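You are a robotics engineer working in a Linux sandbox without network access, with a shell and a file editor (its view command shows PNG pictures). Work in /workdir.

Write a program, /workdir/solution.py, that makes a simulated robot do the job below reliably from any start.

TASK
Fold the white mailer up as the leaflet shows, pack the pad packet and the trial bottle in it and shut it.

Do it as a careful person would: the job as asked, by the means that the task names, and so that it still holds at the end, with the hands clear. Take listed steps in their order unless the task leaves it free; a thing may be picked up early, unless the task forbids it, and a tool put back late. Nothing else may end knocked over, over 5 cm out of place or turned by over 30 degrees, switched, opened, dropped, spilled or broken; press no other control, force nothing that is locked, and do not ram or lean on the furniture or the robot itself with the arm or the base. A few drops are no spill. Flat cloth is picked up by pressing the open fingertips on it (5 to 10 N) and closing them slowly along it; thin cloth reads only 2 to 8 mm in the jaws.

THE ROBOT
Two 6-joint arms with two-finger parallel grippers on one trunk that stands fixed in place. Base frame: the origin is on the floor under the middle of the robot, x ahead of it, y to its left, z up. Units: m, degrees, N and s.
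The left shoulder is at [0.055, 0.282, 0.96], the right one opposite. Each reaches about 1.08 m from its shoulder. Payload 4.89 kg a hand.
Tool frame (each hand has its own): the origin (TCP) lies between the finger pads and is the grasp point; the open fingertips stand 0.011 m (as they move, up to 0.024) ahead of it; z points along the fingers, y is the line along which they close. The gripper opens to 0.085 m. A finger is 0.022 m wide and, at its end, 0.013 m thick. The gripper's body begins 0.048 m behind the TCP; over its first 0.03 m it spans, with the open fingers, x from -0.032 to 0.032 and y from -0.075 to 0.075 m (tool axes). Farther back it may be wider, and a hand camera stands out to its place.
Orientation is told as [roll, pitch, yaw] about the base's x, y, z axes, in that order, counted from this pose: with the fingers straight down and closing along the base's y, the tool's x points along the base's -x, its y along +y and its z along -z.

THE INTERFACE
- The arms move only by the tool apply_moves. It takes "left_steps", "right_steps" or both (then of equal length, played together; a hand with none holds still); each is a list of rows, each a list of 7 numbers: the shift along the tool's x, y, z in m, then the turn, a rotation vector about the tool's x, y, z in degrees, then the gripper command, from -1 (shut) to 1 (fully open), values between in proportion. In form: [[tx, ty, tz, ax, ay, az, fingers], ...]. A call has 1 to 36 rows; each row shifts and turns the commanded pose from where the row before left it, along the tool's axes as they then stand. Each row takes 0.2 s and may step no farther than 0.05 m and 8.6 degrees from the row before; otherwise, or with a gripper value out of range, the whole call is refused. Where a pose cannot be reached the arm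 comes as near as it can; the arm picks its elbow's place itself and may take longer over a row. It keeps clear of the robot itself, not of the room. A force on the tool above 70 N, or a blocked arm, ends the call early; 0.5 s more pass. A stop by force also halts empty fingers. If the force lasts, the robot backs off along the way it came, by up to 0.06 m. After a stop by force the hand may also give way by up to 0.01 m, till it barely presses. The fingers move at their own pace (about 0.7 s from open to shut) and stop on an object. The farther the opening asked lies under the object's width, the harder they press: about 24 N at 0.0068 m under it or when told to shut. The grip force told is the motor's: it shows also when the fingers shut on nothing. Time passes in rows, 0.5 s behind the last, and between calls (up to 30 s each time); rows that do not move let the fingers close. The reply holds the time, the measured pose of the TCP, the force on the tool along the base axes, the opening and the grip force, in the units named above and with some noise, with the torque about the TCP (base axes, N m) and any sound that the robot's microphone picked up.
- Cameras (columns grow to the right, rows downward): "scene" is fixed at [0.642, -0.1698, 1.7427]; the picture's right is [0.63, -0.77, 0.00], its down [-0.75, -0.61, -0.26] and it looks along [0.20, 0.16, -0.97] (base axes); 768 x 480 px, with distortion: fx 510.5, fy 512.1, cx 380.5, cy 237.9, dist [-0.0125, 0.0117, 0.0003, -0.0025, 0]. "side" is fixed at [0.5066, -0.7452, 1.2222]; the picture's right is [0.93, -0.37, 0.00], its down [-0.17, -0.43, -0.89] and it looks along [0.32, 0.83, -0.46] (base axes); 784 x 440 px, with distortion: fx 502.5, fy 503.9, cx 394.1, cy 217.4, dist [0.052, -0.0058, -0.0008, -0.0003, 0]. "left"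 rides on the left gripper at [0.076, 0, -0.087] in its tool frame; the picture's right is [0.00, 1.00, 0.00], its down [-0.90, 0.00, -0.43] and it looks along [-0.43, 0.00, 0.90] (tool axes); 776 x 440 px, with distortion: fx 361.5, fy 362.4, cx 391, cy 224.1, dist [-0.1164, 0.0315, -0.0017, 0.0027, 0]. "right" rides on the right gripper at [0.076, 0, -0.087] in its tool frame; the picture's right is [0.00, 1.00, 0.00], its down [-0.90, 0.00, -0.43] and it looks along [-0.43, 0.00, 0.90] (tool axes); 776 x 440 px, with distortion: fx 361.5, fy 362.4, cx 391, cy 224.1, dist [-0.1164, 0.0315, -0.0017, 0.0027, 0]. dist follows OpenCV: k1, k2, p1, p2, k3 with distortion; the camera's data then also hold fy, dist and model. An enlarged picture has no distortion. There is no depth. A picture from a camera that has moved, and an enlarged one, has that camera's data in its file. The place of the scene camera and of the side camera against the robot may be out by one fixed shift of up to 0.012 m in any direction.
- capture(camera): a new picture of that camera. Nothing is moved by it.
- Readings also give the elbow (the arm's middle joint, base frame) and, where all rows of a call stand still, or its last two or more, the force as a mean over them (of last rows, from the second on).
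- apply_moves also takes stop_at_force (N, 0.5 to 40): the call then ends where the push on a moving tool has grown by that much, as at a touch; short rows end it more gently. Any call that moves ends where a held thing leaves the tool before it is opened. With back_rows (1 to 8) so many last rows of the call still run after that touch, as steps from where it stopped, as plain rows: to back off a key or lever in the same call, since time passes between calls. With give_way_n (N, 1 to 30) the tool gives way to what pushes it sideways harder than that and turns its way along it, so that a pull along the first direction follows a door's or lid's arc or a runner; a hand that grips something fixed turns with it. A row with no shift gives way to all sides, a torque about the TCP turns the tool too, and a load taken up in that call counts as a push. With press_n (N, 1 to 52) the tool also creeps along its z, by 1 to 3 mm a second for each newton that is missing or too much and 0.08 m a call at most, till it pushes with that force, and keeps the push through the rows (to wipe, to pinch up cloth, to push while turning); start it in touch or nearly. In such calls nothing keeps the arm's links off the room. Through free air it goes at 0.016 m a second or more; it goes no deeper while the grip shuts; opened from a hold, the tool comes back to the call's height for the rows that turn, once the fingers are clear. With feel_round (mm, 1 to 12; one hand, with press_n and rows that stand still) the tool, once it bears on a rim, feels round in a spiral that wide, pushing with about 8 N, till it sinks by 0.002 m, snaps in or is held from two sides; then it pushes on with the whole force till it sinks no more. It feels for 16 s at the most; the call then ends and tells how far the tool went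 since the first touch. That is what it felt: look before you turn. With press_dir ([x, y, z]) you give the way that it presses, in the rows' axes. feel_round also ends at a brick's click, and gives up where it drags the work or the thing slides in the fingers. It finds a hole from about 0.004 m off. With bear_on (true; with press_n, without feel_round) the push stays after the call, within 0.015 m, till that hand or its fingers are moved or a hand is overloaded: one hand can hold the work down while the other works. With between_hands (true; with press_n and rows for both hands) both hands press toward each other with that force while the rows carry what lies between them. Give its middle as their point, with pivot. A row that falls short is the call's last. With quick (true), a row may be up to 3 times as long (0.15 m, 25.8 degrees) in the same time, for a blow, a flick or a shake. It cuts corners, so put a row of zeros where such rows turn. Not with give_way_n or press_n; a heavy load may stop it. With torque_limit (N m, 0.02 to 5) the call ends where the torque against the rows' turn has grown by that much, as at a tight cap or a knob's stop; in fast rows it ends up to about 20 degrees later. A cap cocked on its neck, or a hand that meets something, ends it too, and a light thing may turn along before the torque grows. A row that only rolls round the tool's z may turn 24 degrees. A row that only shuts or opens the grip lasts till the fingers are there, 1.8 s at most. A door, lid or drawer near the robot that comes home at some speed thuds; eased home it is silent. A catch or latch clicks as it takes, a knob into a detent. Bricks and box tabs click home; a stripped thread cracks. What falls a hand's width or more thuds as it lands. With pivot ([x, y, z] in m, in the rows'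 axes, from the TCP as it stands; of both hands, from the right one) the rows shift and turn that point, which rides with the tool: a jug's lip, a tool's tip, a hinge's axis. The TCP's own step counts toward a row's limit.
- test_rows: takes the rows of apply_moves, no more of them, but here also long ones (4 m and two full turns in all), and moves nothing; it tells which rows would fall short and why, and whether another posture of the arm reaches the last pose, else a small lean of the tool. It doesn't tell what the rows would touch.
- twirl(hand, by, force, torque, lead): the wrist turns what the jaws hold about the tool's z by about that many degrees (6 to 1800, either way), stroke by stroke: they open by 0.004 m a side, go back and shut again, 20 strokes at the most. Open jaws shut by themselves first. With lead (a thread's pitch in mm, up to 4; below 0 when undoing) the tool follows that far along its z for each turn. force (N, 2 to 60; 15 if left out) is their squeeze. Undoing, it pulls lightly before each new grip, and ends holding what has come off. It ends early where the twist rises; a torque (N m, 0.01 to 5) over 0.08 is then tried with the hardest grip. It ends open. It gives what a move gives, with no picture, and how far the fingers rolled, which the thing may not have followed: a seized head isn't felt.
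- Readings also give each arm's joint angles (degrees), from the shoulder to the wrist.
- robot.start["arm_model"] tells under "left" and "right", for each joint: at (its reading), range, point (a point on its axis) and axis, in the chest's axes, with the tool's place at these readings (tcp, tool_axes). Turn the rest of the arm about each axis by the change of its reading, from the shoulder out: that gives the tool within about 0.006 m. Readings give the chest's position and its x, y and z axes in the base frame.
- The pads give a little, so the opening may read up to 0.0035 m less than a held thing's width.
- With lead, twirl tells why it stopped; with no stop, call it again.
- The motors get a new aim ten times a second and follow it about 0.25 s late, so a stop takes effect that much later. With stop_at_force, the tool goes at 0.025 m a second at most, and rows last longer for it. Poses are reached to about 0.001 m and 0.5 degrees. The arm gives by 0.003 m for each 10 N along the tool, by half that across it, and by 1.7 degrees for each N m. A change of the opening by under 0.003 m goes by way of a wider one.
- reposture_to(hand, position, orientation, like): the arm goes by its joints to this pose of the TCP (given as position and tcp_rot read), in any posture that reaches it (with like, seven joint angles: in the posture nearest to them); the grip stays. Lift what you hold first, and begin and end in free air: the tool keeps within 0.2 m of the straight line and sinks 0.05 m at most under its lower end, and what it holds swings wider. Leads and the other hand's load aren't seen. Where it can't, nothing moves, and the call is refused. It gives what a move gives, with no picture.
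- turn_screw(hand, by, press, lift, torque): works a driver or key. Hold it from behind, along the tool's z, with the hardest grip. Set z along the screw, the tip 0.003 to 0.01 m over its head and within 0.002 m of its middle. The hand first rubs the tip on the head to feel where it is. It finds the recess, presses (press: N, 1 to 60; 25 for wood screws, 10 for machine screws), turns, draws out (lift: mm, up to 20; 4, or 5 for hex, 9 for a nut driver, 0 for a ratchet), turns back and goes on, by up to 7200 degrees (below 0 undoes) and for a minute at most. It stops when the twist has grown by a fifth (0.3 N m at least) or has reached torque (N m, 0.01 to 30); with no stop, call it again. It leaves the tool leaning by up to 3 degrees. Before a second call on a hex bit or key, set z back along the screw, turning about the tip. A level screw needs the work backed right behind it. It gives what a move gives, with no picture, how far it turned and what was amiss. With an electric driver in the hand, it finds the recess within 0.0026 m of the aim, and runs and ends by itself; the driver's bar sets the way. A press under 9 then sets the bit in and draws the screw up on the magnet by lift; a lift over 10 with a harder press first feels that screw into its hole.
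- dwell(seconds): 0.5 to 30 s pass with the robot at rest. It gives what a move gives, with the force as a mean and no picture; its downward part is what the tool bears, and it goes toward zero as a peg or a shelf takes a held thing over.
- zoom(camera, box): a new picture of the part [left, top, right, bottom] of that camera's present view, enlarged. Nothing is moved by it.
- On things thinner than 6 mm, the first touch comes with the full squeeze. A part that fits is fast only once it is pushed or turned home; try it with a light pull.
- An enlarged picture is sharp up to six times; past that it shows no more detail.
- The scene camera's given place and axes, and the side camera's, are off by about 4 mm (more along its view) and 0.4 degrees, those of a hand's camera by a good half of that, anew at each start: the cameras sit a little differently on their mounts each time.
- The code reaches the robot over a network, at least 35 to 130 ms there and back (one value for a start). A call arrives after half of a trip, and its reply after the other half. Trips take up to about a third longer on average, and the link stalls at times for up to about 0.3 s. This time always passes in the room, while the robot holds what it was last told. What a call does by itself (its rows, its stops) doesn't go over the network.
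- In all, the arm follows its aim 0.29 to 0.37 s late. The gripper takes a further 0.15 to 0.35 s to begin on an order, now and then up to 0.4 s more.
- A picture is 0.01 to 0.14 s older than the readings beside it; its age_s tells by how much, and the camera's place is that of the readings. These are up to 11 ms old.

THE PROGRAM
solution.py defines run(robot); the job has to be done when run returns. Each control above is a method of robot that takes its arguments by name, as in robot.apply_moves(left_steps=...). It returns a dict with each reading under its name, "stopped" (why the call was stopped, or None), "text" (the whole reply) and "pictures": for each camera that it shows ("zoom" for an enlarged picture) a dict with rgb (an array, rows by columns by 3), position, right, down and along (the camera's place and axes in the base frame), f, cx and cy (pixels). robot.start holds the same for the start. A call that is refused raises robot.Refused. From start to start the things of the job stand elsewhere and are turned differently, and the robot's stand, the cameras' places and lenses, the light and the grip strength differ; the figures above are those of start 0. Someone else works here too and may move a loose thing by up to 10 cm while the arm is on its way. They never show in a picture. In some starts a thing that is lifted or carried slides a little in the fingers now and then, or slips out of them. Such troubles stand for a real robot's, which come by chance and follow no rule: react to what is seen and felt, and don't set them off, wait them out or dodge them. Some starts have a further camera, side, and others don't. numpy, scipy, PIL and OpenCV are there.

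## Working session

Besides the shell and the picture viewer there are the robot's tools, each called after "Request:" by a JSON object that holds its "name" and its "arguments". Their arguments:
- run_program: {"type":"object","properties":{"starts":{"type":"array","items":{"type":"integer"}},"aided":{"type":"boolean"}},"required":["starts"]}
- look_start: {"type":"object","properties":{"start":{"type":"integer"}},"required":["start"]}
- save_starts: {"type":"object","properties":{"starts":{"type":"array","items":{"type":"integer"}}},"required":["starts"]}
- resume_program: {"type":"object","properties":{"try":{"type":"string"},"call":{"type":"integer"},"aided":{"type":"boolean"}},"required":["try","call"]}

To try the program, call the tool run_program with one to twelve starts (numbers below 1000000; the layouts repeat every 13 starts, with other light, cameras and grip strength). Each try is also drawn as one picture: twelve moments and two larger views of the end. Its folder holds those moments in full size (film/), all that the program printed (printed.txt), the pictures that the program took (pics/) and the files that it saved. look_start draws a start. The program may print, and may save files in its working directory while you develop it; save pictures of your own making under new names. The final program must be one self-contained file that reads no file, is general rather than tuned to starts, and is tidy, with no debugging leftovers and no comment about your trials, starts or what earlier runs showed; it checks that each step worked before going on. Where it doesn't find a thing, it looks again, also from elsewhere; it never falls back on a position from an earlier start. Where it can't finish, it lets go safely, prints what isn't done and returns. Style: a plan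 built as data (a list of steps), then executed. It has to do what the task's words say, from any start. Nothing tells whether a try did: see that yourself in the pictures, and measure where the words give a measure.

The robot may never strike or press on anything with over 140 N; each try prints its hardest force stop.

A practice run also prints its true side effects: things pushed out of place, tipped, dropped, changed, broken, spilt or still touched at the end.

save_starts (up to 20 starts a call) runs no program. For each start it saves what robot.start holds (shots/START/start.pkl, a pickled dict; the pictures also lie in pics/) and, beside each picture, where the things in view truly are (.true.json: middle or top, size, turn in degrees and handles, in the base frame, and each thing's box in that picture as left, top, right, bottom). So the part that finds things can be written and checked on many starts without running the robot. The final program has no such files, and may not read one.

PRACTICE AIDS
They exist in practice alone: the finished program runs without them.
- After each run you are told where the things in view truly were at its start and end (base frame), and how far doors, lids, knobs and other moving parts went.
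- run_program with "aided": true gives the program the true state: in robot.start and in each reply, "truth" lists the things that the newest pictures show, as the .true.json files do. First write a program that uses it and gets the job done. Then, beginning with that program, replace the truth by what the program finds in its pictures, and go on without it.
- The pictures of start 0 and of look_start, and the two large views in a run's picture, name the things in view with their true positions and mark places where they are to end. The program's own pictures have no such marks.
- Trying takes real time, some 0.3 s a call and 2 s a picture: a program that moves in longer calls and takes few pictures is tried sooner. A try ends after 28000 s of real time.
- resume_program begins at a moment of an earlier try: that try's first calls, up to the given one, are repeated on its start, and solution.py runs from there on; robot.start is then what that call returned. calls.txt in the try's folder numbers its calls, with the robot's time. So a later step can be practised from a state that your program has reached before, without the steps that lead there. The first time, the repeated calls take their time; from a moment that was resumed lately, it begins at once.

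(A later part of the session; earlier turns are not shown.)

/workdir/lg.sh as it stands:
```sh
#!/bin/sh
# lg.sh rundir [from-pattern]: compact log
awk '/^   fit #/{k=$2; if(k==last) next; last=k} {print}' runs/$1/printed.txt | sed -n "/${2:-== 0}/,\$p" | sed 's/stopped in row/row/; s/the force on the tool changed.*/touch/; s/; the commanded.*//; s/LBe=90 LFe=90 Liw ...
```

```bash
cd /workdir; sed -n 1,360p src/f_job.py
```

```text
# ---------------------------------------------------------------- the job

PLACE_SPREAD = {"x": 12, "y": 12, "yaw": 4}
MOUNT_SPREAD = {(camera, i): (shift if i < 3 else tilt) for i in range(6)
                for camera, shift, tilt in (("scene", 8, 0.4), ("left", 3, 0.25), ("right", 3, 0.25))}
GRIP_HEIGHT, GRIP_OFFSET = 10.5, 14
TIPPED = 16
TIPPING_DEPTH, STANDING_DEPTH = 12, 95


def require(condition, complaint):
    if not condition:
        raise Trouble(complaint)


class Job:
    """The steps of the job. The state holds what is known of the mailer and the cameras."""

    def __init__(self, robot):
        self.arms = Arms(robot)
        self.state = {"x": 0, "y": 0, "z": TABLE_GUESS, "yaw": 0}
        self.bench = None
        self.holder = None
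        self.goods = {}

    @property
    def box(self):
        return frame_of(self.state)

    @property
    def edge(self):
        return self.bench.point((0, -WORK_DEPTH, 0))

    # Looking

    def overview(self, x=480):
        """Draw both hands back out of the scene camera's view, and take pictures."""
        room = Frame(x, 0, self.state["z"], -90)
        self.arms.together({hand: [self.aloft(hand), room.pose((s * 420, 0, 320), width=FULL_OPENING)]
                            for hand, s in SIDE.items()})
        return self.arms.capture("scene", *SIDE)

    def aloft(self, hand, pose=None):
        """A pose (else the hand's own) lifted above all that stands on the table, and kept in reach."""
        pose = pose or self.arms.aim[hand]
        out = from_shoulder(hand, pose.point)
        pose = pose.moved(-unit(out) * max(0, np.linalg.norm(out) - 835))
        return pose.raised(max(0, self.state["z"] + 255 - pose.point[2]))

    def locate(self, pictures, spread, yaws):
        """Update the mailer's place from pictures, also trying other places in case it has moved.
        Once it has walls, some are in shade or hidden by a hand, and less of its outline shows."""
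        if self.holder:
            sure, enough = 0.6, 0.2
            guesses = ({**self.state, "y": self.state["y"] + slide} for slide in (-15, 15, -35, 35))
        else:
            sure, enough = (0.6, 0.35) if self.state.get("front wall") else (0.75, 0.5)
            guesses = (search_mailer(picture, self.state, yaws) for picture in pictures)
        fits = [fit_mailer(pictures, self.state, spread)]
        while fits[-1][1] < sure and (guess := next(guesses, None)):
            fits.append(fit_mailer(pictures, guess, spread, (16, 12, 8, 5, 2.5, 1.5)))
        state, fit = max(fits, key=lambda result: result[1])
        if fit >= enough:
            self.state = state
        return fit >= enough

    def look(self, *hands, hinges=(), v=0):
        """Find the mailer anew with the scene camera and these hands' cameras; gives the pictures."""
        spread = {**PLACE_SPREAD, **{name: 8 for name in hinges}}
        if self.holder:
            self.follow_pinch()
            spread.update({"x": 0.2, "yaw": 1})
        for v in (v, -70 - v):
            self.arms.together({hand: [watch_pose(self.box if self.state.get("front wall") else self.bench, hand, v)]
                                for hand in hands})
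            pictures = self.arms.capture("scene", *hands)
            if self.locate(pictures, spread, self.state["yaw"] + span(-60, 60, 3)):
                return pictures
        raise Trouble("the mailer is not seen in the shape it should have")

    def follow_pinch(self):
        """Bring the mailer's place in line with the hand that holds its front wall."""
        pinch = self.arms.measured(self.holder)
        shift = self.box.way(0, self.box.local(pinch.point + pinch.axes[:, 2] * fingertip_lead(0))[1] + HALF_DEPTH, 0)
        self.state["x"] += shift[0]
        self.state["y"] += shift[1]

    def survey(self):
        """Find the blank and the table's edge."""
        for x in (480, 600):
            pictures = self.overview(x)
            if self.locate(pictures, {**PLACE_SPREAD, **MOUNT_SPREAD, "z": 10}, span(-180, 177, 3)):
                if self.find_bench(pictures):
                    return
        raise Trouble("the blank or the table's edge is not seen")

    def find_bench(self, pictures):
        """Set the frame in which the blank is to lie, with its front wall out over the table's edge."""
        edge = find_edge(pictures, self.state)
        if edge:
            self.bench = Frame(edge[0] + WORK_DEPTH, 0, self.state["z"], edge[1] - 90)
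        return bool(edge)

    def calibrate(self):
        """Feel the table's height, then fit the cameras' mounting errors to several views of the blank.
        That counts only if the blank has lain still meanwhile."""
        arms = self.arms
        views = [lambda hand: self.bench.pose((SIDE[hand] * 160, 20, 130), width=FULL_OPENING),
                 lambda hand: self.bench.pose((SIDE[hand] * 330, -80, 320), width=FULL_OPENING),
                 lambda hand: watch_pose(self.bench, hand, 60)]
        for _ in range(3):
            self.look(*SIDE)
            self.feel_table()
            before, pictures = self.state, []
            for view in views:
                arms.together({hand: [view(hand)] for hand in SIDE})
                pictures += arms.capture(*SIDE) + (arms.capture("scene") if view is views[1] else [])
            self.state = {key: value for key, value in before.items() if key not in MOUNT_SPREAD}
            if self.locate(pictures, {**PLACE_SPREAD, **MOUNT_SPREAD}, [self.state["yaw"]]):
                latest = fit_mailer(pictures[-2:], self.state, PLACE_SPREAD)[0]
                if shift_between(before, self.state) < 8 and shift_between(latest, self.state) < 3:
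                    require(self.find_bench(pictures[-2:]) or self.find_bench(pictures), "the table's edge is lost")
                    return
            self.state = before
        raise Trouble("the views of the blank do not agree")

    def feel_table(self):
        """Set the table's height by a light touch on the blank."""
        arms = self.arms
        hand = "left" if self.bench.local(self.box.point(BALANCE_POINT))[0] < 0 else "right"
        spots = [spot for spot in self.box.point(pressing_spots()) if self.bench.local(spot)[1] > 50 - WORK_DEPTH]
        spot = min(spots, key=lambda spot: reach_of(hand, spot))
        touch = self.bench.pose(self.bench.local(spot), camera=outward(hand))
        arms.move(hand, touch.raised(60), touch.raised(12))
        arms.move(hand, *[touch.raised(12)] * 12, press_n=4)
        require(arms.force(hand)[2] > 2, "the table is not felt under the blank")
        self.state["z"] += (arms.measured(hand).point - touch.point)[2] - CARD
        arms.move(hand, touch.raised(130))

    # The things to be packed

    def find(self, name):
        """Look for a thing on the table, from other places too if need be; gives the pictures that show it."""
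        for x in (480, 600):
            pictures = self.overview(x)
            for picture in pictures:
                seen = find_goods(picture, self.state)
                if name in seen:
                    self.goods[name] = seen[name]
                    return pictures
        return None

    def hand_for(self, name):
        return "left" if self.goods[name].origin[1] > self.box.origin[1] else "right"

    def grasp_way(self, name):
        """The fingers' direction for a grasp: straight down, or leaning out where that is too far."""
        out = from_shoulder(self.hand_for(name), self.goods[name].origin)
        lean = np.clip((np.linalg.norm(out) - 880) / 4.5, 0, 30)
        return sin(lean) * unit(out) - cos(lean) * UP

    def pick(self, name):
        """Grasp a thing across its middle and lift it; gives the hand and the pose it grasped in."""
        arms = self.arms
        for _ in range(5):
            hand, thing = self.hand_for(name), self.goods[name]
            grasp = self.grasp_pose(name)
            arms.move(hand, self.aloft(hand), self.aloft(hand, grasp).opened(FULL_OPENING),
                      grasp.raised(60).opened(FULL_OPENING))
            seen = find_goods(arms.capture(hand)[0], self.state)
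            if name not in seen:
                require(self.find(name), f"the {name} is not seen")
                continue
            self.goods[name] = seen[name]
            if np.linalg.norm(seen[name].origin - thing.origin) > 20:
                continue
            grasp = self.grasp_pose(name)
            arms.move(hand, grasp.raised(25).opened(FULL_OPENING))
            if not arms.move(hand, grasp.opened(FULL_OPENING), step=8, stop_at_force=8):
                arms.grip(hand, 0)
                arms.move(hand, grasp.raised(25).opened(0))
                if self.holds(hand, name):
                    return hand, grasp
                self.lower(hand, grasp)
                arms.grip(hand, FULL_OPENING)
        raise Trouble(f"the {name} is not grasped")

    def grasp_pose(self, name):
        """Across a thing, toward the end that will lie at the front: that keeps the hand off the lid."""
        thing = self.goods[name]
        camera = min((1, 0, 0), (-1, 0, 0), key=lambda end: thing.way(*end)[0])
        tip = UP * GRIP_HEIGHT + vec(*camera) * GRIP_OFFSET
        return thing.pose(tip, self.grasp_way(name) @ thing.axes, camera, GOODS[name][1])

    def holds(self, hand, name):
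        return abs(self.arms.width(hand) - GOODS[name][1]) < 5

    def lower(self, hand, pose):
        """Lower a held thing to the pose or until it touches; gives how far above the pose it ends."""
        self.arms.move(hand, pose.raised(-1).opened(0), step=5, stop_at_force=5)
        return self.arms.measured(hand).point[2] - pose.point[2]

    def release(self, hand, name):
        self.arms.grip(hand, GOODS[name][1] + 6)
        self.arms.move(hand, self.arms.aim[hand].raised(110), step=25)

    def in_the_way(self, name):
        place = self.goods[name].origin
        return (abs(self.bench.local(place)[0]) < 340 or self.grasp_way(name)[2] > -1
                or np.linalg.norm(place - self.box.point(BALANCE_POINT)) < 320)

    def put_aside(self, name):
        """Move a thing to a free spot at the side if it is in the way of the blank or hard to reach."""
        for _ in range(5):
            pictures = self.find(name)
            require(pictures, f"the {name} is not seen")
            if not self.in_the_way(name):
                return
            spot = self.free_spot(name, pictures)
            hand, grasp = self.pick(name)
            thing = self.goods[name]
            spot = Frame(*spot, thing.yaw + wrap(2 * (self.bench.yaw + 90 - thing.yaw)) / 2)
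            pose = Pose(spot.point(thing.local(grasp.point)), spot.axes @ thing.axes.T @ grasp.axes, 0)
            self.arms.move(hand, grasp.raised(35).opened(0), pose.raised(35), step=30)
            self.lower(hand, pose)
            self.release(hand, name)
        raise Trouble(f"the {name} is still in the way")

    def free_spot(self, name, pictures):
        """The nearest spot of bare table on the thing's side that is out of the way and easy to reach."""
        hand, place = self.hand_for(name), self.goods[name].origin
        bare = np.max([picture.from_above(picture.brown, self.state["z"], self.state) for picture in pictures], 0)
        cv2.circle(bare, tuple(int(i) for i in (place[:2] - MAP_CORNER)[::-1] / MAP_CELL), 70 // MAP_CELL, 1, -1)
        room = cv2.distanceTransform((cv2.medianBlur(bare, 5) > 0.5).astype(np.uint8), cv2.DIST_L2, 5) * MAP_CELL
        spots = [self.bench.point((SIDE[hand] * u, v, 0)) for u in range(380, 520, 20) for v in range(40, 260, 20)]
        spots = [spot for spot in spots if room[tuple(((spot[:2] - MAP_CORNER) / MAP_CELL).astype(int))] > 75
                 and reach_of(hand, spot) < 860 and np.linalg.norm(spot - self.box.point(BALANCE_POINT)) > 345]
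        require(spots, f"there is no free spot for the {name}")
        return min(spots, key=lambda spot: np.linalg.norm(spot - place))

    def filled_halves(self):
        """The halves of the open box in which something lies, each named by the hand on its side."""
        _, *pictures = self.look(*SIDE, hinges=["back wall"])
        return [OTHER[picture.camera] for picture in pictures
                if detail_inside(picture, self.state, OTHER[picture.camera]) > 0.055]

    def pack(self, name):
        """Carry a thing into the open box until it is seen there, or has gone from the table into it."""
        before = filled = self.filled_halves()
        for attempt in range(6):
            if not self.find(name):
                require(attempt and filled, f"the {name} is not seen")
                return
            if self.grasp_way(name)[2] > -1:
                self.put_aside(name)
            self.carry_in(name, filled)
            filled = self.filled_halves()
            if len(filled) > len(before):
                return
        raise Trouble(f"the {name} does not go into the box")

    def carry_in(self, name, filled):
        """Lay a thing from front to back in a free half of the box. If it catches, put it back on the table."""
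        arms, width = self.arms, GOODS[name][1]
        hand, grasp = self.pick(name)
        s = SIDE[OTHER[hand] if filled == [hand] else hand]
        tip = (s * (61 - width / 2), 3 - GRIP_OFFSET, CARD + GRIP_HEIGHT + width / 2 * sin(9))

        def over_box(height, aside=0):
            pose = self.box.pose(tip, (s * sin(9), 0, -cos(9)), width=width).opened(0)
            return pose.moved(self.box.way(SIDE[hand] * aside, 0, height))

        arms.move(hand, grasp.raised(30).opened(0), over_box(30, 220), step=30)
        self.look(OTHER[hand], hinges=["back wall"])
        if self.holds(hand, name):
            arms.move(hand, over_box(72, 190), over_box(72), step=30)
            if self.holds(hand, name) and self.lower(hand, over_box(0)) < GOODS_HEIGHT + 5:
                self.release(hand, name)
                return
            arms.move(hand, over_box(72), over_box(72, 190), step=30)
        if self.holds(hand, name):
            arms.move(hand, grasp.raised(30).opened(0), step=30)
            self.lower(hand, grasp)
        self.release(hand, name)

    # The blank

    def align(self):
        """Drag the blank until it lies square, with its front wall out over the table's edge."""
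        arms, bench = self.arms, self.bench
        for _ in range(12):
            self.look(*SIDE)
            u, v, _ = bench.local(self.box.origin)
            if abs(u) < 25 and abs(v) < 6 and abs(wrap(self.box.yaw - bench.yaw)) < 2.5:
                return
            paths = plan_drag(self.box, bench, [thing.origin for thing in self.goods.values()])
            require(paths, "the blank lies where it can't be dragged")
            line = paths[1] - paths[0]
            poses = {hand: [bench.pose((tip.real, tip.imag, -4), camera=vec(way.real, way.imag, 0) * SIDE[hand])
                            for tip, way in zip(path, line)] for hand, path in zip(SIDE, paths)}
            arms.together({hand: [poses[hand][0].raised(60), poses[hand][0].raised(10)] for hand in SIDE})
            arms.together({hand: poses[hand][:1] for hand in SIDE}, step=4)
            arms.together(poses, step=30)
            arms.together({hand: [poses[hand][-1].raised(60)] for hand in SIDE})
        raise Trouble("the blank does not come to lie square")

    def pinch_front_wall(self):
        """The right hand takes the flat front wall where it sticks out over the edge."""
        arms = self.arms
        for _ in range(3):
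            self.align()
            pinch = front_wall_pose(self.box, "right", elevation=20).opened(56)
            ready = pinch.moved(self.box.way(0, -60, 0))
            arms.move("right", ready.raised(100), ready)
            arms.move("right", pinch, step=20)
            if 0.8 < arms.grip("right", 0) < 4:
                return
            arms.grip("right", 56)
            arms.move("right", ready, ready.raised(100))
        raise Trouble("the front wall is not grasped")

    def raise_walls(self):
        """Roll the base over onto the pinned lid and back. That creases the back wall, which then
        stands by itself, and leaves the front wall upright in the right hand."""
        arms, box = self.arms, self.box
        pin = box.pose((-62, 195, 3), (0.6, 0.12, -1), outward("left"), offset=(6, 0, -5))
        arms.move("left", pin.raised(60), pin.raised(8))
        arms.move("left", pin, step=4)
        over = [front_wall_pose(box, "right", roll, min(88, 20 + 0.75 * roll)) for roll in span(0, 135, 5.5)]
        arms.move("right", *over[:21])
        arms.move("left", pin.raised(30), pin.moved(box.way(-220, -40, 85)))
        arms.move("right", *over[21:], *[front_wall_pose(box, "right", roll, 88) for roll in span(135, 147, 2)])
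        arms.wait(30)
        arms.move("right", *[front_wall_pose(box, "right", roll, np.interp(roll, (0, 70, 120), (90, 50, 88)))
                             for roll in span(147, 0, 5)])
        self.rest_box("right")
        self.holder = "right"
        self.state.update({"front wall": 90, "back wall": 68})
        self.look("left", hinges=["back wall"])
        require(self.state["back wall"] > 50, "the back wall does not stand")

    def rest_box(self, hand):
        """Set the height of the hand on the front wall so that the base lies level, without being pressed."""
        arms = self.arms
        for _ in range(8):
            arms.wait(0.5)
            excess = arms.force(hand)[2] - 2
            if abs(excess) < 1:
                break
            arms.move(hand, arms.aim[hand].raised(np.clip(excess / STIFFNESS, -1, 4)))
        arms.move(hand, arms.aim[hand].raised(1.5))
        self.check_pinch(hand)

    def check_pinch(self, hand):
        require(0.8 < self.arms.width(hand) < 4, "the front wall has slipped out of the fingers")

    def stays_folded(self, hand, folded, sprung, v=0):
        """Look (from that far behind the middle) whether hinges stand as folded rather than as sprung back."""
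        self.state.update(folded)
        _, picture = self.look(hand, hinges=["back wall"], v=v)
```

```bash
cd /workdir; sed -n 360,700p src/f_job.py; cat src/g_plan.py
```

```text
        _, picture = self.look(hand, hinges=["back wall"], v=v)
        if paper_share(picture, self.state, sprung, self.edge[0]) < 0.5:
            return True
        self.state.update(sprung)
        return False

    def fold_back_ear(self, hand):
        """Sweep the ear far round, so that it springs back to square."""
        arms, s = self.arms, SIDE[hand]
        for _ in range(2):
            box = self.box
            behind = back_ear_pose(box, hand, 0).moved(box.way(0, 28, 0))
            beside = behind.moved(box.way(s * 40, 0, 0))
            arms.move(hand, beside.moved(box.way(s * 50, -40, 160)), beside.raised(100), beside, behind)
            arms.move(hand, *[back_ear_pose(box, hand, angle) for angle in span(0, 163, 10)], step=15)
            arms.move(hand, *[back_ear_pose(box, hand, angle) for angle in span(163, 70, 12)],
                      back_ear_pose(box, hand, 70).backed(60), step=20)
            arms.move(hand, standing_lid_pose(box, hand, 100, 185))
            if self.stays_folded(hand, {f"{hand} back ear": 84, "back wall": 80}, {f"{hand} back ear": 10}):
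                return
        raise Trouble(f"the {hand} back ear does not stay folded")

    def fold_front_ear(self, hand):
        """Sweep the ear far round, so that it springs back to square."""
        arms = self.arms
        for _ in range(2):
            box = self.box
            arms.move(hand, front_ear_pose(box, hand, -20).raised(110),
                      *[front_ear_pose(box, hand, angle) for angle in span(-20, 163, 12)])
            arms.move(hand, *[front_ear_pose(box, hand, angle) for angle in span(163, 110, 12)],
                      front_ear_pose(box, hand, 110).raised(90), step=20)
            arms.move(hand, arms.aim[hand].moved(box.way(SIDE[hand] * 110, 0, 40)))
            if self.stays_folded(hand, {f"{hand} front ear": 85}, {f"{hand} front ear": 10}):
                return
        raise Trouble(f"the {hand} front ear does not stay folded")

    def slide_box(self, hand, depth):
        """The hand that holds the front wall slides the box until its middle is that far from the edge."""
        shift = self.bench.way(0, depth - WORK_DEPTH - self.bench.local(self.box.origin)[1], 0)
        self.arms.move(hand, self.arms.aim[hand].moved(shift), step=6)
        self.check_pinch(hand)
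        self.follow_pinch()

    def fold_side(self, hand):
        """Fold and lock a side wall. The box is tipped forward over the table's edge meanwhile: the lid's
        weight then keeps the back wall upright, and the back ear low enough to fit under the wall's top."""
        arms, holder = self.arms, OTHER[hand]
        walls = [f"{hand} {name}" for name in ("outer wall", "wall top", "inner wall", "front ear", "back ear")]
        tipping = [turn(self.bench.way(1, 0, 0), angle) for angle in span(0, TIPPED, 2)]
        self.look(hand, hinges=["back wall"])
        for tries_left in (2, 1, 0):
            level = arms.aim[holder]
            arms.move(holder, *[level.swung(self.edge, rotation) for rotation in tipping])
            box = self.box.swung(self.edge, tipping[-1])
            self.nudge_lid(box, hand)
            self.raise_side(box, hand)
            clicked = self.lock_side(box, hand)
            arms.move(holder, *[level.swung(self.edge, rotation) for rotation in tipping[::-1]])
            self.check_pinch(holder)
            stands = self.stays_folded(hand, dict.fromkeys(walls, 90), dict(zip(walls, (50, 35, 60))))
            if stands and (clicked or not tries_left):
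                return
        raise Trouble(f"the {hand} side wall springs open")

    def nudge_lid(self, box, hand):
        """Push the standing lid forward, against the friction in the back wall's crease."""
        def finger(angle, u):
            return standing_lid_pose(box, hand, angle, u)

        self.arms.move(hand, finger(90, 200), finger(60, 185), finger(60, 120))
        self.arms.move(hand, finger(97, 120), step=15)
        self.arms.move(hand, finger(70, 120), finger(70, 200), step=20)

    def raise_side(self, box, hand):
        """Lift a side panel from under its corner, and catch it upright between the open fingers."""
        arms = self.arms

        def finger(*values):
            return inner_finger_pose(box, hand, *values)

        under = finger(245, -24, 48, 0, -47, 0.45)
        arms.move(hand, under.raised(150), under.raised(45))
        require(not arms.move(hand, under, step=6, stop_at_force=8), "the table's edge is in the way")
        arms.move(hand, finger(202, -24, 48, 0, -47, 0.45), step=20)
        arms.move(hand, finger(200, -10, 48, 0, -46, 0.45), finger(198, 16, 48, 0, -43, 0.3),
                  finger(194, 38, 48, 0, -28, 0.1), finger(182, 58, 45, 0), step=8)
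        arms.move(hand, *[finger(178 - 0.6 * w, 62 + 0.55 * w, 45 + w / 5.6, w) for w in span(0, 56, 7)], step=12)
        arms.move(hand, finger(115, 103, 55, 56), finger(85, 104, 55, 56),
                  outer_finger_pose(box, hand, 50, 55, 56), step=8)

    def lock_side(self, box, hand):
        """Fold the inner wall down over the ears, close the fingers on the double wall and drag it down.
        Tell whether its tabs clicked home."""
        arms = self.arms
        arms.heard = ""
        for values in ((56, 80, 48), (56, 63, 30), (58, 50, 12), (62, 42, 0)):
            arms.move(hand, astride_pose(box, hand, *values), step=5, bend=5)
        arms.move(hand, outer_finger_pose(box, hand, 42, 0, 30), outer_finger_pose(box, hand, 13, 0, 30), step=8)
        squeeze = outer_finger_pose(box, hand, 13, 0, RIDGE).opened(3)
        arms.move(hand, *[outer_finger_pose(box, hand, 13, 0, w) for w in (24, 20, 16, 13, 10)], *[squeeze] * 3)
        squeeze = squeeze.moved(box.way(arms.force(hand) @ box.way(1, 0, 0) / STIFFNESS, 0, 0))
        arms.move(hand, squeeze, squeeze.backed(-16), squeeze.backed(-9), step=2)
        self.let_go(hand)
        return "click" in arms.heard

    def hand_over(self, giver):
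        """The other hand takes over the front wall."""
        arms, taker = self.arms, OTHER[giver]
        pinch = front_wall_pose(self.box, taker, u=48).opened(30)
        arms.move(taker, pinch.backed(90).moved(self.box.way(SIDE[taker] * 80, 0, 40)), pinch.backed(70))
        arms.move(taker, pinch, step=20)
        arms.grip(taker, 0)
        self.check_pinch(taker)
        self.let_go(giver)
        self.holder = taker
        self.look(giver, hinges=["back wall"])

    def let_go(self, hand):
        """Open a pinch on a wall and draw the hand up and out to the side."""
        arms = self.arms
        arms.grip(hand, 30)
        if hand == self.holder:
            self.holder = None
        arms.move(hand, arms.aim[hand].backed(30), step=10)
        require(np.linalg.norm(arms.force(hand)) < 4, "the fingers are caught in the box")
        clear = arms.aim[hand].backed(50)
        arms.move(hand, clear, clear.moved(self.box.way(SIDE[hand] * 120, 0, 60)))

    # The lid

    def lid(self, angle=None):
        """The lid raised by that angle, or else standing in line with the back wall."""
        standing = 179 - self.state["back wall"]
        angle = standing if angle is None else angle
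        return Lid(self.box, angle, np.interp(angle, (55, standing), (89, self.state["back wall"])))

    def steady_box(self, hand):
        """Take hold of that hand's side wall."""
        arms, s = self.arms, SIDE[hand]
        for _ in range(3):
            self.look(*SIDE, hinges=["back wall"])
            hold = self.box.pose((s * 83, -22, 42), (0, sin(30), -cos(30)), width=RIDGE).opened(30)
            arms.move(hand, hold.backed(60).moved(self.box.way(s * 100, -20, 70)), hold.backed(45))
            if not arms.move(hand, hold, step=5, stop_at_force=6) and 4 < arms.grip(hand, 2) < 10:
                return
            self.let_go(hand)
        raise Trouble(f"the {hand} side wall is not grasped")

    def crease_wing(self, hand):
        """Sweep a wing of the standing lid round, so that it stays half folded."""
        arms, wing = self.arms, f"{hand} wing"
        for _ in range(2):
            self.look(hand, hinges=["back wall"])
            sweep = [self.lid().wing_pose(hand, fold) for fold in (*span(-25, 115, 10), *span(115, 55, 12))]
            arms.move(hand, sweep[0].backed(90))
            arms.move(hand, *sweep, sweep[-1].backed(90), step=20)
            if self.stays_folded(hand, {wing: 58}, {wing: 0}, -70):
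                return
        raise Trouble(f"the {wing} does not stay folded")

    def take_lid(self):
        """The right hand folds its wing flat and pinches it to the lid."""
        arms = self.arms
        for _ in range(3):
            lid = self.lid()
            ready = lid.pinch_pose("right", 36, 125, 90, 6)
            arms.move("right", ready.backed(60), ready)
            arms.move("right", lid.pinch_pose("right", 36, 70, 62, 3), lid.pinch_pose("right", 36), step=10)
            arms.move("right", *[lid.pinch_pose("right", width) for width in (30, 24, 18, 13, 9, 5.5)])
            if 3 < arms.grip("right", 0) < 8:
                return
            arms.grip("right", 36)
            arms.move("right", ready, ready.backed(60), step=15)
            self.look("right", hinges=["back wall"])
        raise Trouble("the lid and its right wing are not grasped")

    def swing_lid(self, first, last, left_pose=None):
        """The right hand swings the lid, while the left hand keeps its pose on it if it has one."""
        lids = [self.lid(angle) for angle in span(first, last, 3)]
        routes = {"right": [lid.pinch_pose("right").opened(0) for lid in lids]}
        if left_pose:
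            routes["left"] = [left_pose(lid) for lid in lids]
        self.arms.together(routes)
        require(3 < self.arms.width("right") < 8, "the lid has slipped out of the fingers")

    def stands_as(self, angle, folded, sprung):
        """Look from above, with the lid raised by angle, that a flap of it does not stand out as sprung."""
        self.arms.move("left", self.aloft("left"), self.box.pose((-45, 0, 255), camera=outward("left"), width=60))
        self.state.update({"lid": 180 - angle - self.state["back wall"], "right wing": 90, **folded})
        return paper_share(*self.arms.capture("left"), self.state, sprung, self.edge[0]) < 0.5

    def tuck_wings(self):
        """Hold the left wing folded in until the lowered lid has both wings inside the side walls."""
        arms, lid = self.arms, self.lid()
        sweep = [lid.wing_pose("left", fold, 30, 72) for fold in span(20, 100, 10)]
        for _ in range(3):
            arms.move("left", sweep[0].backed(70))
            arms.move("left", *sweep, step=20)
            self.swing_lid(lid.angle, LID_HALFWAY, lambda lid: lid.wing_pose("left", 100, 30, 72))
            arms.move("left", *[arms.aim["left"].backed(distance) for distance in (7, 14, 20, 80)])
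            if self.stands_as(LID_HALFWAY, {"left wing": 88}, {"left wing": 55}):
                return
            arms.move("left", watch_pose(self.box, "left"))
            self.swing_lid(LID_HALFWAY, lid.angle)
        raise Trouble("the left wing does not go in")

    def crease_flap(self):
        """Sweep the flap round, so that it stays half folded."""
        arms, lid = self.arms, self.lid(LID_HALFWAY)
        sweep = [lid.flap_pose("left", fold, 30) for fold in (*span(-15, 118, 8), *span(118, 55, 12))]
        arms.move("left", sweep[0].raised(50))
        arms.move("left", *sweep, sweep[-1].raised(70), step=15)

    def release_lid(self):
        """Crease the lid's hinge so that it rests half open, and let go of it."""
        arms, lid = self.arms, self.lid(LID_RESTING)
        self.swing_lid(LID_HALFWAY, LID_AJAR)
        self.swing_lid(LID_AJAR, LID_RESTING)
        arms.move("right", *[lid.pinch_pose("right", width) for width in (9, 13, 18, 24, 30, 36, 36)])
        clear = lid.pinch_pose("right", 36, 125, 100)
        arms.move("right", lid.pinch_pose("right", 36, 85, 72), clear, clear.backed(60), step=12)
        self.state.update({"back wall": 89, "lid": 91 - LID_RESTING, "flap": 62})

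    def spread_wing(self):
        """Reach in under the lid and push the right wing, which the pinch has folded too far, out to its wall."""
        arms = self.arms
        self.see_lid()
        inside, spread = (self.box.pose((u, -22, 92), (sin(12), cos(12), -0.2), (-sin(20), 0, cos(20)))
                          for u in (35, 66))
        before = inside.backed(90)
        aside = before.moved(self.box.way(-170, 0, 110))
        arms.move("left", aside, before)
        arms.move("left", inside, step=20)
        arms.move("left", spread, step=5)
        arms.move("left", inside, before, step=20)
        arms.move("left", aside)

    def see_lid(self):
        """Find the box and its half open lid; gives the angle by which that is raised."""
        self.look(*SIDE, hinges=["lid", "flap"])
        require(35 < 91 - self.state["lid"] < 68, "the lid does not rest half open")
        return 91 - self.state["lid"]

    def tuck_flap(self):
        """One fingertip holds the flap folded under, while the other lowers the lid until it is inside."""
        arms = self.arms
        for _ in range(3):
            angle = self.see_lid()
            lids = [self.lid(angle) for angle in span(min(angle, LID_HALFWAY), LID_AJAR - 3, 2)]
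            arms.move("right", self.lid(angle).press_pose("right").backed(70))
            arms.move("right", *[self.lid(angle).press_pose("right") for angle in span(angle + 8, lids[0].angle, 3)])
            sweep = [lids[0].flap_pose("left", fold, 44) for fold in span(45, 118, 8)]
            arms.move("left", sweep[0].backed(70))
            arms.move("left", *sweep, step=15)
            arms.together({"right": [lid.press_pose("right") for lid in lids],
                           "left": [lid.flap_pose("left", 118, np.interp(lid.angle, (24, 36), (27, 44)))
                                    for lid in lids]})
            free = lids[-1].flap_pose("left", 80, 27)
            arms.move("left", free, free.backed(70), step=12)
            arms.move("left", watch_pose(self.box, "left"))
            self.state.update({"lid": 91 - lids[-1].angle, "flap": 103})
            if paper_share(*arms.capture("left"), self.state, {"flap": 65}, self.edge[0]) < 0.5:
                return
            arms.move("right", *[self.lid(angle).press_pose("right") for angle in span(lids[-1].angle, 65, 3)],
                      self.lid(65).press_pose("right").backed(70))
            self.state.update({"lid": 91 - LID_RESTING, "flap": 62})
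        raise Trouble("the flap does not go in")

    def press_lid(self):
        """Press the lid down until it stays shut."""
        arms = self.arms
        presses = [self.lid(angle).press_pose("right") for angle in span(LID_AJAR - 3, -3, 3)]
        for _ in range(3):
            arms.move("right", *presses, stop_at_force=12)
            arms.move("right", arms.aim["right"].backed(120))
            if self.is_shut():
                return
            presses = [self.lid(angle).press_pose("right") for angle in span(LID_AJAR + 10, -3, 3)]
            arms.move("right", presses[0].backed(60), presses[0])
        raise Trouble("the lid does not stay down")

    def is_shut(self):
        """Look that the lid lies down and that none of its flaps stands out."""
        self.state.update({"back wall": 90, "lid": 90, "flap": 90})
        _, *pictures = self.look(*SIDE)
        return all(paper_share(picture, self.state, sprung, self.edge[0]) < 0.5 for picture in pictures
                   for sprung in ({"lid": 70}, {"flap": 30}, {f"{picture.camera} wing": 0}))

    def square_up(self):
        """Press the front and the back wall toward each other, which seats the lid."""
        arms = self.arms

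        def finger(hand, v):
            s = SIDE[hand]
            return self.box.pose((0, s * v, 52), (-s * 0.5, 0, -1), (0, s, 0))

        for _ in range(3):
            arms.together({hand: [finger(hand, 85).backed(170), finger(hand, 85).raised(30)] for hand in SIDE})
            blocked = arms.together({hand: [finger(hand, 85)] for hand in SIDE}, step=5, stop_at_force=6)
            if not blocked:
                arms.together({"left": [finger("left", 65.5)], "right": [finger("right", 72)]}, step=4)
                arms.move("right", finger("right", 62), step=2)
                arms.together({hand: [finger(hand, 85)] for hand in SIDE})
            arms.together({hand: [finger(hand, 85).backed(200)] for hand in SIDE})
            require(self.is_shut(), "the lid has come up")
            if not blocked:
                return
        raise Trouble("the box is not where it was seen")

    def withdraw(self):
        self.overview()

    def give_up(self):
        """Put down whatever is held, and take the hands away."""
        arms, holder = self.arms, self.holder
        for hand in SIDE:
            if hand != holder:
                if arms.aim[hand].width == 0 and arms.width(hand) > 30:
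                    self.lower(hand, arms.aim[hand].raised(self.state["z"] - arms.aim[hand].point[2]))
                arms.grip(hand, min(arms.width(hand) + 15, FULL_OPENING))
                arms.move(hand, arms.aim[hand].backed(80), step=15)
        if holder:
            arms.move(holder, front_wall_pose(self.box, holder).raised(2), step=6, bend=2)
            self.slide_box(holder, STANDING_DEPTH)
            self.let_go(holder)
        self.withdraw()


# ---------------------------------------------------------------- the plan

PLAN = [
    ("find the blank and the table's edge", Job.survey),
    ("calibrate the cameras", Job.calibrate),
    *[(f"put the {name} out of the way", Job.put_aside, name) for name in GOODS],
    ("lay the blank ready and grasp its front wall", Job.pinch_front_wall),
    ("raise the front and back walls", Job.raise_walls),
    ("fold the left back ear in", Job.fold_back_ear, "left"),
    ("fold the left front ear in", Job.fold_front_ear, "left"),
    ("draw the box to the table's edge", Job.slide_box, "right", TIPPING_DEPTH),
    ("fold and lock the left side wall", Job.fold_side, "left"),
    ("change hands", Job.hand_over, "right"),
    ("fold the right back ear in", Job.fold_back_ear, "right"),
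    ("fold the right front ear in", Job.fold_front_ear, "right"),
    ("fold and lock the right side wall", Job.fold_side, "right"),
    ("slide the box onto the table", Job.slide_box, "left", STANDING_DEPTH),
    ("let go of the box", Job.let_go, "left"),
    *[(f"pack the {name}", Job.pack, name) for name in GOODS],
    ("steady the box at the right", Job.steady_box, "right"),
    ("crease the left wing", Job.crease_wing, "left"),
    ("let go of the right wall", Job.let_go, "right"),
    ("steady the box at the left", Job.steady_box, "left"),
    ("crease the right wing", Job.crease_wing, "right"),
    ("take hold of the lid", Job.take_lid),
    ("let go of the left wall", Job.let_go, "left"),
    ("tuck the wings in", Job.tuck_wings),
    ("crease the flap", Job.crease_flap),
    ("let go of the lid", Job.release_lid),
    ("set the right wing square", Job.spread_wing),
    ("tuck the flap in", Job.tuck_flap),
    ("press the lid shut", Job.press_lid),
    ("square the box up", Job.square_up),
    ("take the hands away", Job.withdraw),
]


def run(robot):
    job = Job(robot)
    for number, (task, step, *arguments) in enumerate(PLAN):
        try:
            step(job, *arguments)
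        except (Trouble, robot.Refused) as trouble:
            print(f"Could not {task}: {trouble}.")
            print("Not done:", "; ".join(entry[0] for entry in PLAN[number:]))
            try:
                job.give_up()
            except (Trouble, robot.Refused) as trouble:
                print(f"Could not take the hands away: {trouble}.")
            return
    print("The mailer is folded, packed and shut.")
```

```bash
cd /workdir; cat harness.py; cat tmp/lid.py; wc -l lsim.py
```

```text
# dev harness, appended to the program in dev builds
import sys as _sys, time as _time, pickle as _pk, glob as _glob, os as _os, traceback as _tb
_sys.path.insert(0,'/workdir')
np.set_printoptions(suppress=True,precision=1,legacy='1.25')
_SH={'left':'L','right':'R','front':'F','back':'B','outer':'o','inner':'i','wall':'w','top':'t','ear':'e','lid':'lid','wing':'wg','tuck':'tuck','flap':''}
class _Spy:
    def __init__(s,r): s.r=r; s.start=r.start; s.Refused=r.Refused; s.T={}; s.n=0; s.t=r.start['t']; s.trace=None
    def __getattr__(s,k):
        def f(**kw):
            r=getattr(s.r,k)(**kw); s.n+=1; s.t=r.get('t',s.t)
            tr=r.get('truth') or []
            if isinstance(tr,dict): tr=tr['things']
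            if k=='capture':
                for t in tr: s.T[t['name']]=t
            if r.get('stopped'): print('   stop',s.n,r['stopped'][:110])
            if r.get('heard'): print('   heard',s.n,r['heard'])
            for q in r:
                if 'reach' in q: print('   ',q,r[q])
            if k=='apply_moves' and not r.get('stopped') and 'press_n' not in kw:
                F=[np.array(r[h+'_ft_force']) for h in SIDE]
                if max(map(np.linalg.norm,F))>14: print('   force',s.n,*F)
            if k=='apply_moves' and s.trace:
                hs=[h for h in SIDE if h+'_steps' in kw]; box=s.job.box; s.T={}
                for c in s.trace if isinstance(s.trace,tuple) else hs[:1]: s.capture(camera=c)
                m=s.T.get('white mailer'); fr=_sys._getframe()
                while fr and not isinstance(fr.f_locals.get('self'),Job): fr=fr.f_back
                print('  .%d L%d'%(s.n,fr.f_lineno if fr else 0),*[(h[0],np.round(box.axes.T@r[h+'_ft_force']),round(r[h+'_width']*1000,1)) for h in hs],*((box.local(np.array(m['centre'])*1000),round(wrap(m['yaw']-box.yaw),1),m['tilt']) if m else ()),_angles(s.T))
            return r
        return f
def _angles(T):
    return ' '.join(''.join(_SH[w] for w in n.split()[2:])+'=%.0f'%T[n]['now'] for n in sorted(T) if abs(T[n].get('now',0))>1.5)
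def run(robot,stop=globals().get('STOP',99)):
    from dev import Kin
    spy=_Spy(robot); spy.job=job=Job(spy); first=0; g=globals()
    st=_pk.load(open('/workdir/shots/0/start.pkl','rb')); kin={h:Kin(st,h) for h in SIDE}
    key=lambda r:np.r_[r['left_position'],r['right_position'],r['t']/3000]
    if robot.start['t']>0:
        S=[_pk.load(open(f,'rb')) for f in sorted(_glob.glob('/workdir/states2/*.pkl'),key=_os.path.getmtime)[::-1]]
        k,first,d,aim,n=min(S,key=lambda s:round(np.linalg.norm(s[0]-key(robot.start))/0.0002))
        print('resume at',first,np.linalg.norm(k-key(robot.start)))
        first=[p[0] for p in PLAN].index(first); spy.n=n
        job.__dict__.update({a:_load(b) for a,b in d.items()}); job.arms.aim={h:job.arms.measured(h).opened(p[2]).moved(-job.arms.force(h)/STIFFNESS*(np.linalg.norm(job.arms.force(h))>2.5)) for h,p in aim.items()}; job.arms.aim_weight=dict.fromkeys(SIDE,1)
    send=Arms.send
    def checked(self,paths,options):
        for h,p in paths.items():
            q=np.delete(self.reading[h+'_joint angles'],2)
            for j,b in enumerate(p):
                q,e=kin[h].ik(b.point/1000,b.axes,q)
                pts=kin[h].fk(q)[2][3:]; edge=(job.bench.origin[0]-64)/1000 if job.bench else .59
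                c=np.hypot(np.maximum(0,edge-pts[:,0]),np.maximum(0,pts[:,2]-0.74)).min()
                if c<0.08: raise RuntimeError('WRIST LOW %s row %d c=%.3f'%(h,j,c))
                if e>0.004: raise RuntimeError('UNREACH %s row %d %s %s e=%.3f'%(h,j,b.point,q,e))
        return send(self,paths,options)
    Arms.send=checked
    fm,ps,fg=fit_mailer,paper_share,find_goods
    def fit(pics,state,spread,*a):
        s,q=fm(pics,state,spread,*a); m=spy.T.get('white mailer'); F=frame_of(s)
        err=(np.r_[-F.local(np.array(m['centre'])*1000)[:2],wrap(s['yaw']-m['yaw'])],'tilt',m['tilt']) if m else ''
        print('   fit #%d q=%.2f'%(spy.n,q),np.array([s[k] for k in('x','y','z','yaw')]),{k:round(s[k]) for k in spread if k in PANELS},'err',*err,'|',_angles(spy.T)); 
        return s,q
    loc=Job.locate
    def locate(self,pics,spread,yaws):
        _pk.dump(([(p.camera,p.data) for p in pics],self.state,spread,yaws,dict(spy.T),self.bench and _save(self.bench)),open('/workdir/fits/%f.pkl'%_time.time(),'wb'))
        return loc(self,pics,spread,yaws)
    Job.locate=locate
    def share(*a): r=ps(*a); print('   share %.2f'%r,a[0].camera,list(a[2])[0]); return r
    def goods(p,s):
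        r=fg(p,s)
        for n,f in r.items():
            t=spy.T.get(n)
            print('   saw',p.camera,n,f.origin[:2],*((((f.origin-np.array(t['centre'])*1000)@turn(UP,t['yaw']))[:2],round(wrap(2*(f.yaw-t['yaw']))/2,1)) if t else ()))
        return r
    di=detail_inside
    def det(*a): r=di(*a); print('   detail %.3f'%r,a[2]); return r
    g.update(detail_inside=det,fit_mailer=fit,paper_share=share,find_goods=goods)
    t0=_time.time()
    if first>=6 and 'fold and lock' not in PLAN[first][0]:
        pics=job.arms.capture('scene',*SIDE); job.locate(pics,{**PLACE_SPREAD,'back wall':8},job.state['yaw']+span(-30,30,3))
    for i,(task,step,*args) in list(enumerate(PLAN))[first:stop]:
        job.arms.wait(0.5); r=job.arms.reading
        _pk.dump((key(r),task,{a:_save(b) for a,b in job.__dict__.items() if a!='arms'},{h:tuple(p) for h,p in job.arms.aim.items()},spy.n),open('/workdir/states2/%d_%d_%f.pkl'%(i,spy.n,_time.time()),'wb'))
        print('== %d %s  call %d t=%.1f real=%.0f'%(i,task,spy.n,spy.t,_time.time()-t0),'drift',*[job.box.local(job.box.origin+job.arms.measured(h).point-job.arms.aim[h].point) for h in SIDE],'w %.1f %.1f'%(job.arms.width('left'),job.arms.width('right')))
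        spy.trace=globals().get('TRACE',{}).get(i)
        try: step(job,*args)
        except Exception as e:
            print('FAILED',repr(e),[(f.name,f.line[:70]) for f in _tb.extract_tb(e.__traceback__)[1:4]])
            for c in('scene','left','right'): spy.capture(camera=c)
            print(_angles(spy.T)); return
    print('END',_angles(spy.T),{n:job.box.local(np.array(spy.T[n]['centre'])*1000) for n in GOODS if n in spy.T})
def _save(b):
    if isinstance(b,Frame): return ('F',*b.origin,b.yaw)
    if isinstance(b,dict): return {k:_save(v) for k,v in b.items()}
    return b
def _load(b):
    if isinstance(b,tuple) and b and b[0]=='F': return Frame(*b[1:])
    if isinstance(b,dict): return {k:_load(v) for k,v in b.items()}
    return b
import sys; sys.path.insert(0,'/workdir')
import numpy as np, lsim, work as W, mujoco
from lsim import Sim
np.set_printoptions(suppress=True,precision=1)
edge=float(sys.argv[1]) if len(sys.argv)>1 else 0.59
err=np.array(eval(sys.argv[2])) if len(sys.argv)>2 else np.zeros(3)
s=Sim(edge,(edge+0.095,0.0,-90),{'wall':90,'ear':90,'top':90})
for n,u in(('pad packet',-34),('trial bottle',37)): s.d.joint(n).qpos[:3]=[edge+0.098,-u/1000,0.752]
for sd in('left','right'):
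    s.locked.add(sd)
    for j in('outer wall','wall top','inner wall'): s.m.joint(sd+' '+j).range[:]=[1.55,1.6]
s.m.joint('front wall').range[:]=[1.54,1.58]; s.m.joint('back wall').range[1]=1.58; s.m.joint('right lid wing').range[1]=3.0
j=s.m.joint('right lid wing').id; s.m.jnt_solref[j]=[0.002,1]; s.m.jnt_solimp[j][:2]=[0.9999,0.9999]; s.m.dof_armature[s.m.jnt_dofadr[j]]=2e-5
s.step({},0.3)
am=lambda **k:Sim.apply_moves(s,**k)
def ang(n): return np.degrees(s.d.joint(n).qpos[0])
def truth():
    m=s.reply()['truth'][0]; return m
def apply(**k):
    r=am(**k); m=truth(); fr=sys._getframe()
    while fr and not isinstance(fr.f_locals.get('self'),W.Job): fr=fr.f_back
    print(' L%d'%fr.f_lineno,np.array(m['centre'][:2])*1000,m['yaw'],*['%s=%.0f'%(a,ang(n)) for a,n in(('B','back wall'),('lid','lid'),('fl','tuck flap'),('Lw','left lid wing'),('Rw','right lid wing'))],end=''); s.report()
    if fr.f_code.co_name in SNAP: s.snap('L%d'%fr.f_lineno,az=-60,el=20)
    return r
SNAP=('spread_wing','tuck_flap')
s.apply_moves=apply
job=W.Job(s); job.bench=W.Frame(edge*1000+64,0,740,-90)
job.state.update({n:90 for n in W.PANELS if 'wall' in n or 'ear' in n})
def look(*hands,hinges=(),v=0):
    m=truth(); job.state.update(x=m['centre'][0]*1000+err[0],y=m['centre'][1]*1000+err[1],yaw=m['yaw']+err[2])
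    job.arms.together({h:[W.watch_pose(job.box,h,v)] for h in hands})
    for h in hinges: job.state[h]=ang({'flap':'tuck flap'}.get(h,h))
    return [None]*(1+len(hands))
job.look=look; job.arms.capture=lambda *c:[None]*len(c); W.paper_share=lambda *a:0
job.is_shut=lambda:bool(look(*W.SIDE))
first=[p[0] for p in W.PLAN].index('steady the box at the right')
try:
  import pickle,os
  cache='/workdir/tmp/lidstate_%s.pkl'%edge
  if os.path.exists(cache):
    b,job.state,aim=pickle.load(open(cache,'rb')); s.restore(b); s.apply_moves=apply; job.arms.aim={h:W.Pose(*p) for h,p in aim.items()}; job.arms.reading=s.reply(); first=[p[0] for p in W.PLAN].index('crease the flap')
  for task,step,*a in W.PLAN[first:-1]:
    if task=='crease the flap':
        del s.apply_moves; pickle.dump((s.state(),job.state,{h:tuple(p) for h,p in job.arms.aim.items()}),open(cache,'wb')); s.apply_moves=apply
    print('==',task); step(job,*a)
except W.Trouble as e: print('FAILED',e)
s.show(5)
171 lsim.py
```

```bash
cd /workdir; ./lg.sh 059_start107 '== 17' 200 | head -50; ls runs/059_start107/pics | grep png | sed -n '1,400p' | awk -F_ '$1>=270' | tr '\n' ' '; cat mont.py
```

```text
== 17 pack the trial bottle  call 233 t=416.8 real=731 w 85.4 85.4
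   fit #237 q=0.54 [686.9   4.5 740.1 -90.4] {'B': 90} err [ 0.5 -0.1 -0.4] tilt 0 | Bw=89 Fw=89 Lok RBe=90 RFe=90 Rok
   detail 0.021 right
   detail 0.165 left
   saw scene trial bottle [ 733.9 -381.8] [ 1.1 -0.2] 0.0
   saw right trial bottle [ 735.  -382.9] [0.  0.9] 0.0
   fit #251 q=0.60 [690.6   4.3 740.1 -89.9] {'B': 91} err [0.7 3.6 0.1] tilt 0 | Bw=89 Fw=89 Lok RBe=90 RFe=90 Rok
   stop 253 row 8 (right hand): touch
   fit #262 q=0.53 [687.3  14.5 740.1 -87.9] {'B': 90} err [ 0.5 -0.8  0.1] tilt 0 | Bw=89 Fw=89 Lok RBe=90 RFe=90 Riw=91 Row=90 Rwt=90
   detail 0.020 right
   detail 0.166 left
   saw scene trial bottle [ 733.9 -383.8] [ 2.1 -0.2] 0.0
   saw right trial bottle [ 735.9 -383.1] [ 0.1 -0.9] 0.0
   fit #276 q=0.63 [691.8  14.3 740.1 -87. ] {'B': 91} err [0.9 3.8 1. ] tilt 0 | Bw=89 Fw=89 Lok RBe=90 RFe=90 Riw=91 Row=90 Rwt=90
   stop 278 row 15 (right hand): touch
   fit #284 q=0.30 [684.   30.1 740.1 -83.4] {'B': 91} err [81.3  7.6 -5.4] tilt 0 | Bw=89 Fw=89 Lok RBe=90 RFe=90 Rok
   detail 0.014 right
   detail 0.170 left
   saw scene trial bottle [697.1 -27.8] [ 0.9 -0.2] -3.0
   saw right trial bottle [697.8 -27.8] [ 0.2 -0.2] 0.2
   force 291 [ 0.7 -0.2  0. ] [ 3.6 -3.  15.9]
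   stop 292 row 4 (right hand): touch
FAILED Trouble('the trial bottle is not seen') [('pack', 'self.carry_in(name, filled)'), ('carry_in', 'hand, grasp = self.pick(name)'), ('pick', 'require(self.find(name), f"the {name} is not seen")')]
Bw=89 Fw=89 Lok RBe=90 RFe=90 Riw=83 Row=90 Rwt=97
270_right.png 272_right.png 279_scene.png 280_left.png 289_scene.png 290_left.png 291_right.png 293_scene.png 294_left.png 295_right.png 297_right.png 304_scene.png 305_left.png 311_scene.png 312_left.png 313_right.png 315_scene.png 316_left.png 317_right.png 319_right.png 323_right.png 325_scene.png 326_left.png 327_right.png 329_scene.png 330_left.png 331_right.png 332_scene.png 333_left.png 334_right.png import sys,glob,os
from PIL import Image,ImageDraw
# usage: mont.py [rundir|last] pattern cols width [from to]
run=sys.argv[1]
if run.startswith('last'): run=sorted(glob.glob('/workdir/runs/*'),key=lambda p:int(os.path.basename(p).split('_')[0]))[-1-int(run[4:] or 0)]
elif run.isdigit(): run=glob.glob('/workdir/runs/%03d_*'%int(run))[0]
pat=sys.argv[2]; cols=int(sys.argv[3]); w=int(sys.argv[4])
fs=sorted(glob.glob(run+'/'+pat+'.png'))
if len(sys.argv)>5: fs=fs[int(sys.argv[5]):int(sys.argv[6]) if len(sys.argv)>6 else None]
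if not fs: Image.new('RGB',(8,8)).save('/workdir/tmp/m.png'); sys.exit('no pictures')
ims=[Image.open(f).convert('RGB') for f in fs]
ims=[m.resize((w,int(m.height*w/m.width)),Image.LANCZOS) for m in ims]
h=max(m.height for m in ims)
W=Image.new('RGB',(w*cols,h*((len(ims)+cols-1)//cols)))
for i,m in enumerate(ims):
    ImageDraw.Draw(m).text((3,3),os.path.basename(fs[i])[:-4],fill=(255,255,0)); W.paste(m,((i%cols)*w,(i//cols)*h))
W.save('/workdir/tmp/m.png'); print(run,len(ims),W.size)
```

```bash
cd /workdir; python3 - <<'E'
from PIL import Image,ImageDraw
fs=['279_scene','280_left','304_scene','305_left','311_scene','312_left','313_right','319_right','323_right']
ims=[Image.open('runs/059_start107/pics/%s.png'%f).convert('RGB').resize((520,310)) for f in fs]
W=Image.new('RGB',(1560,930))
for i,m in enumerate(ims):
    ImageDraw.Draw(m).text((3,3),fs[i],fill=(255,255,0)); W.paste(m,(i%3*520,i//3*310))
W.save('tmp/m.png')
E
sed -n '300,312p' runs/059_start107/calls.txt | cut -c1-260
```

```text
300 508.7 s capture
301 508.8 s capture
302 508.9 s capture
303 509.1 s capture
304 509.2 s capture
305 509.3 s capture
```

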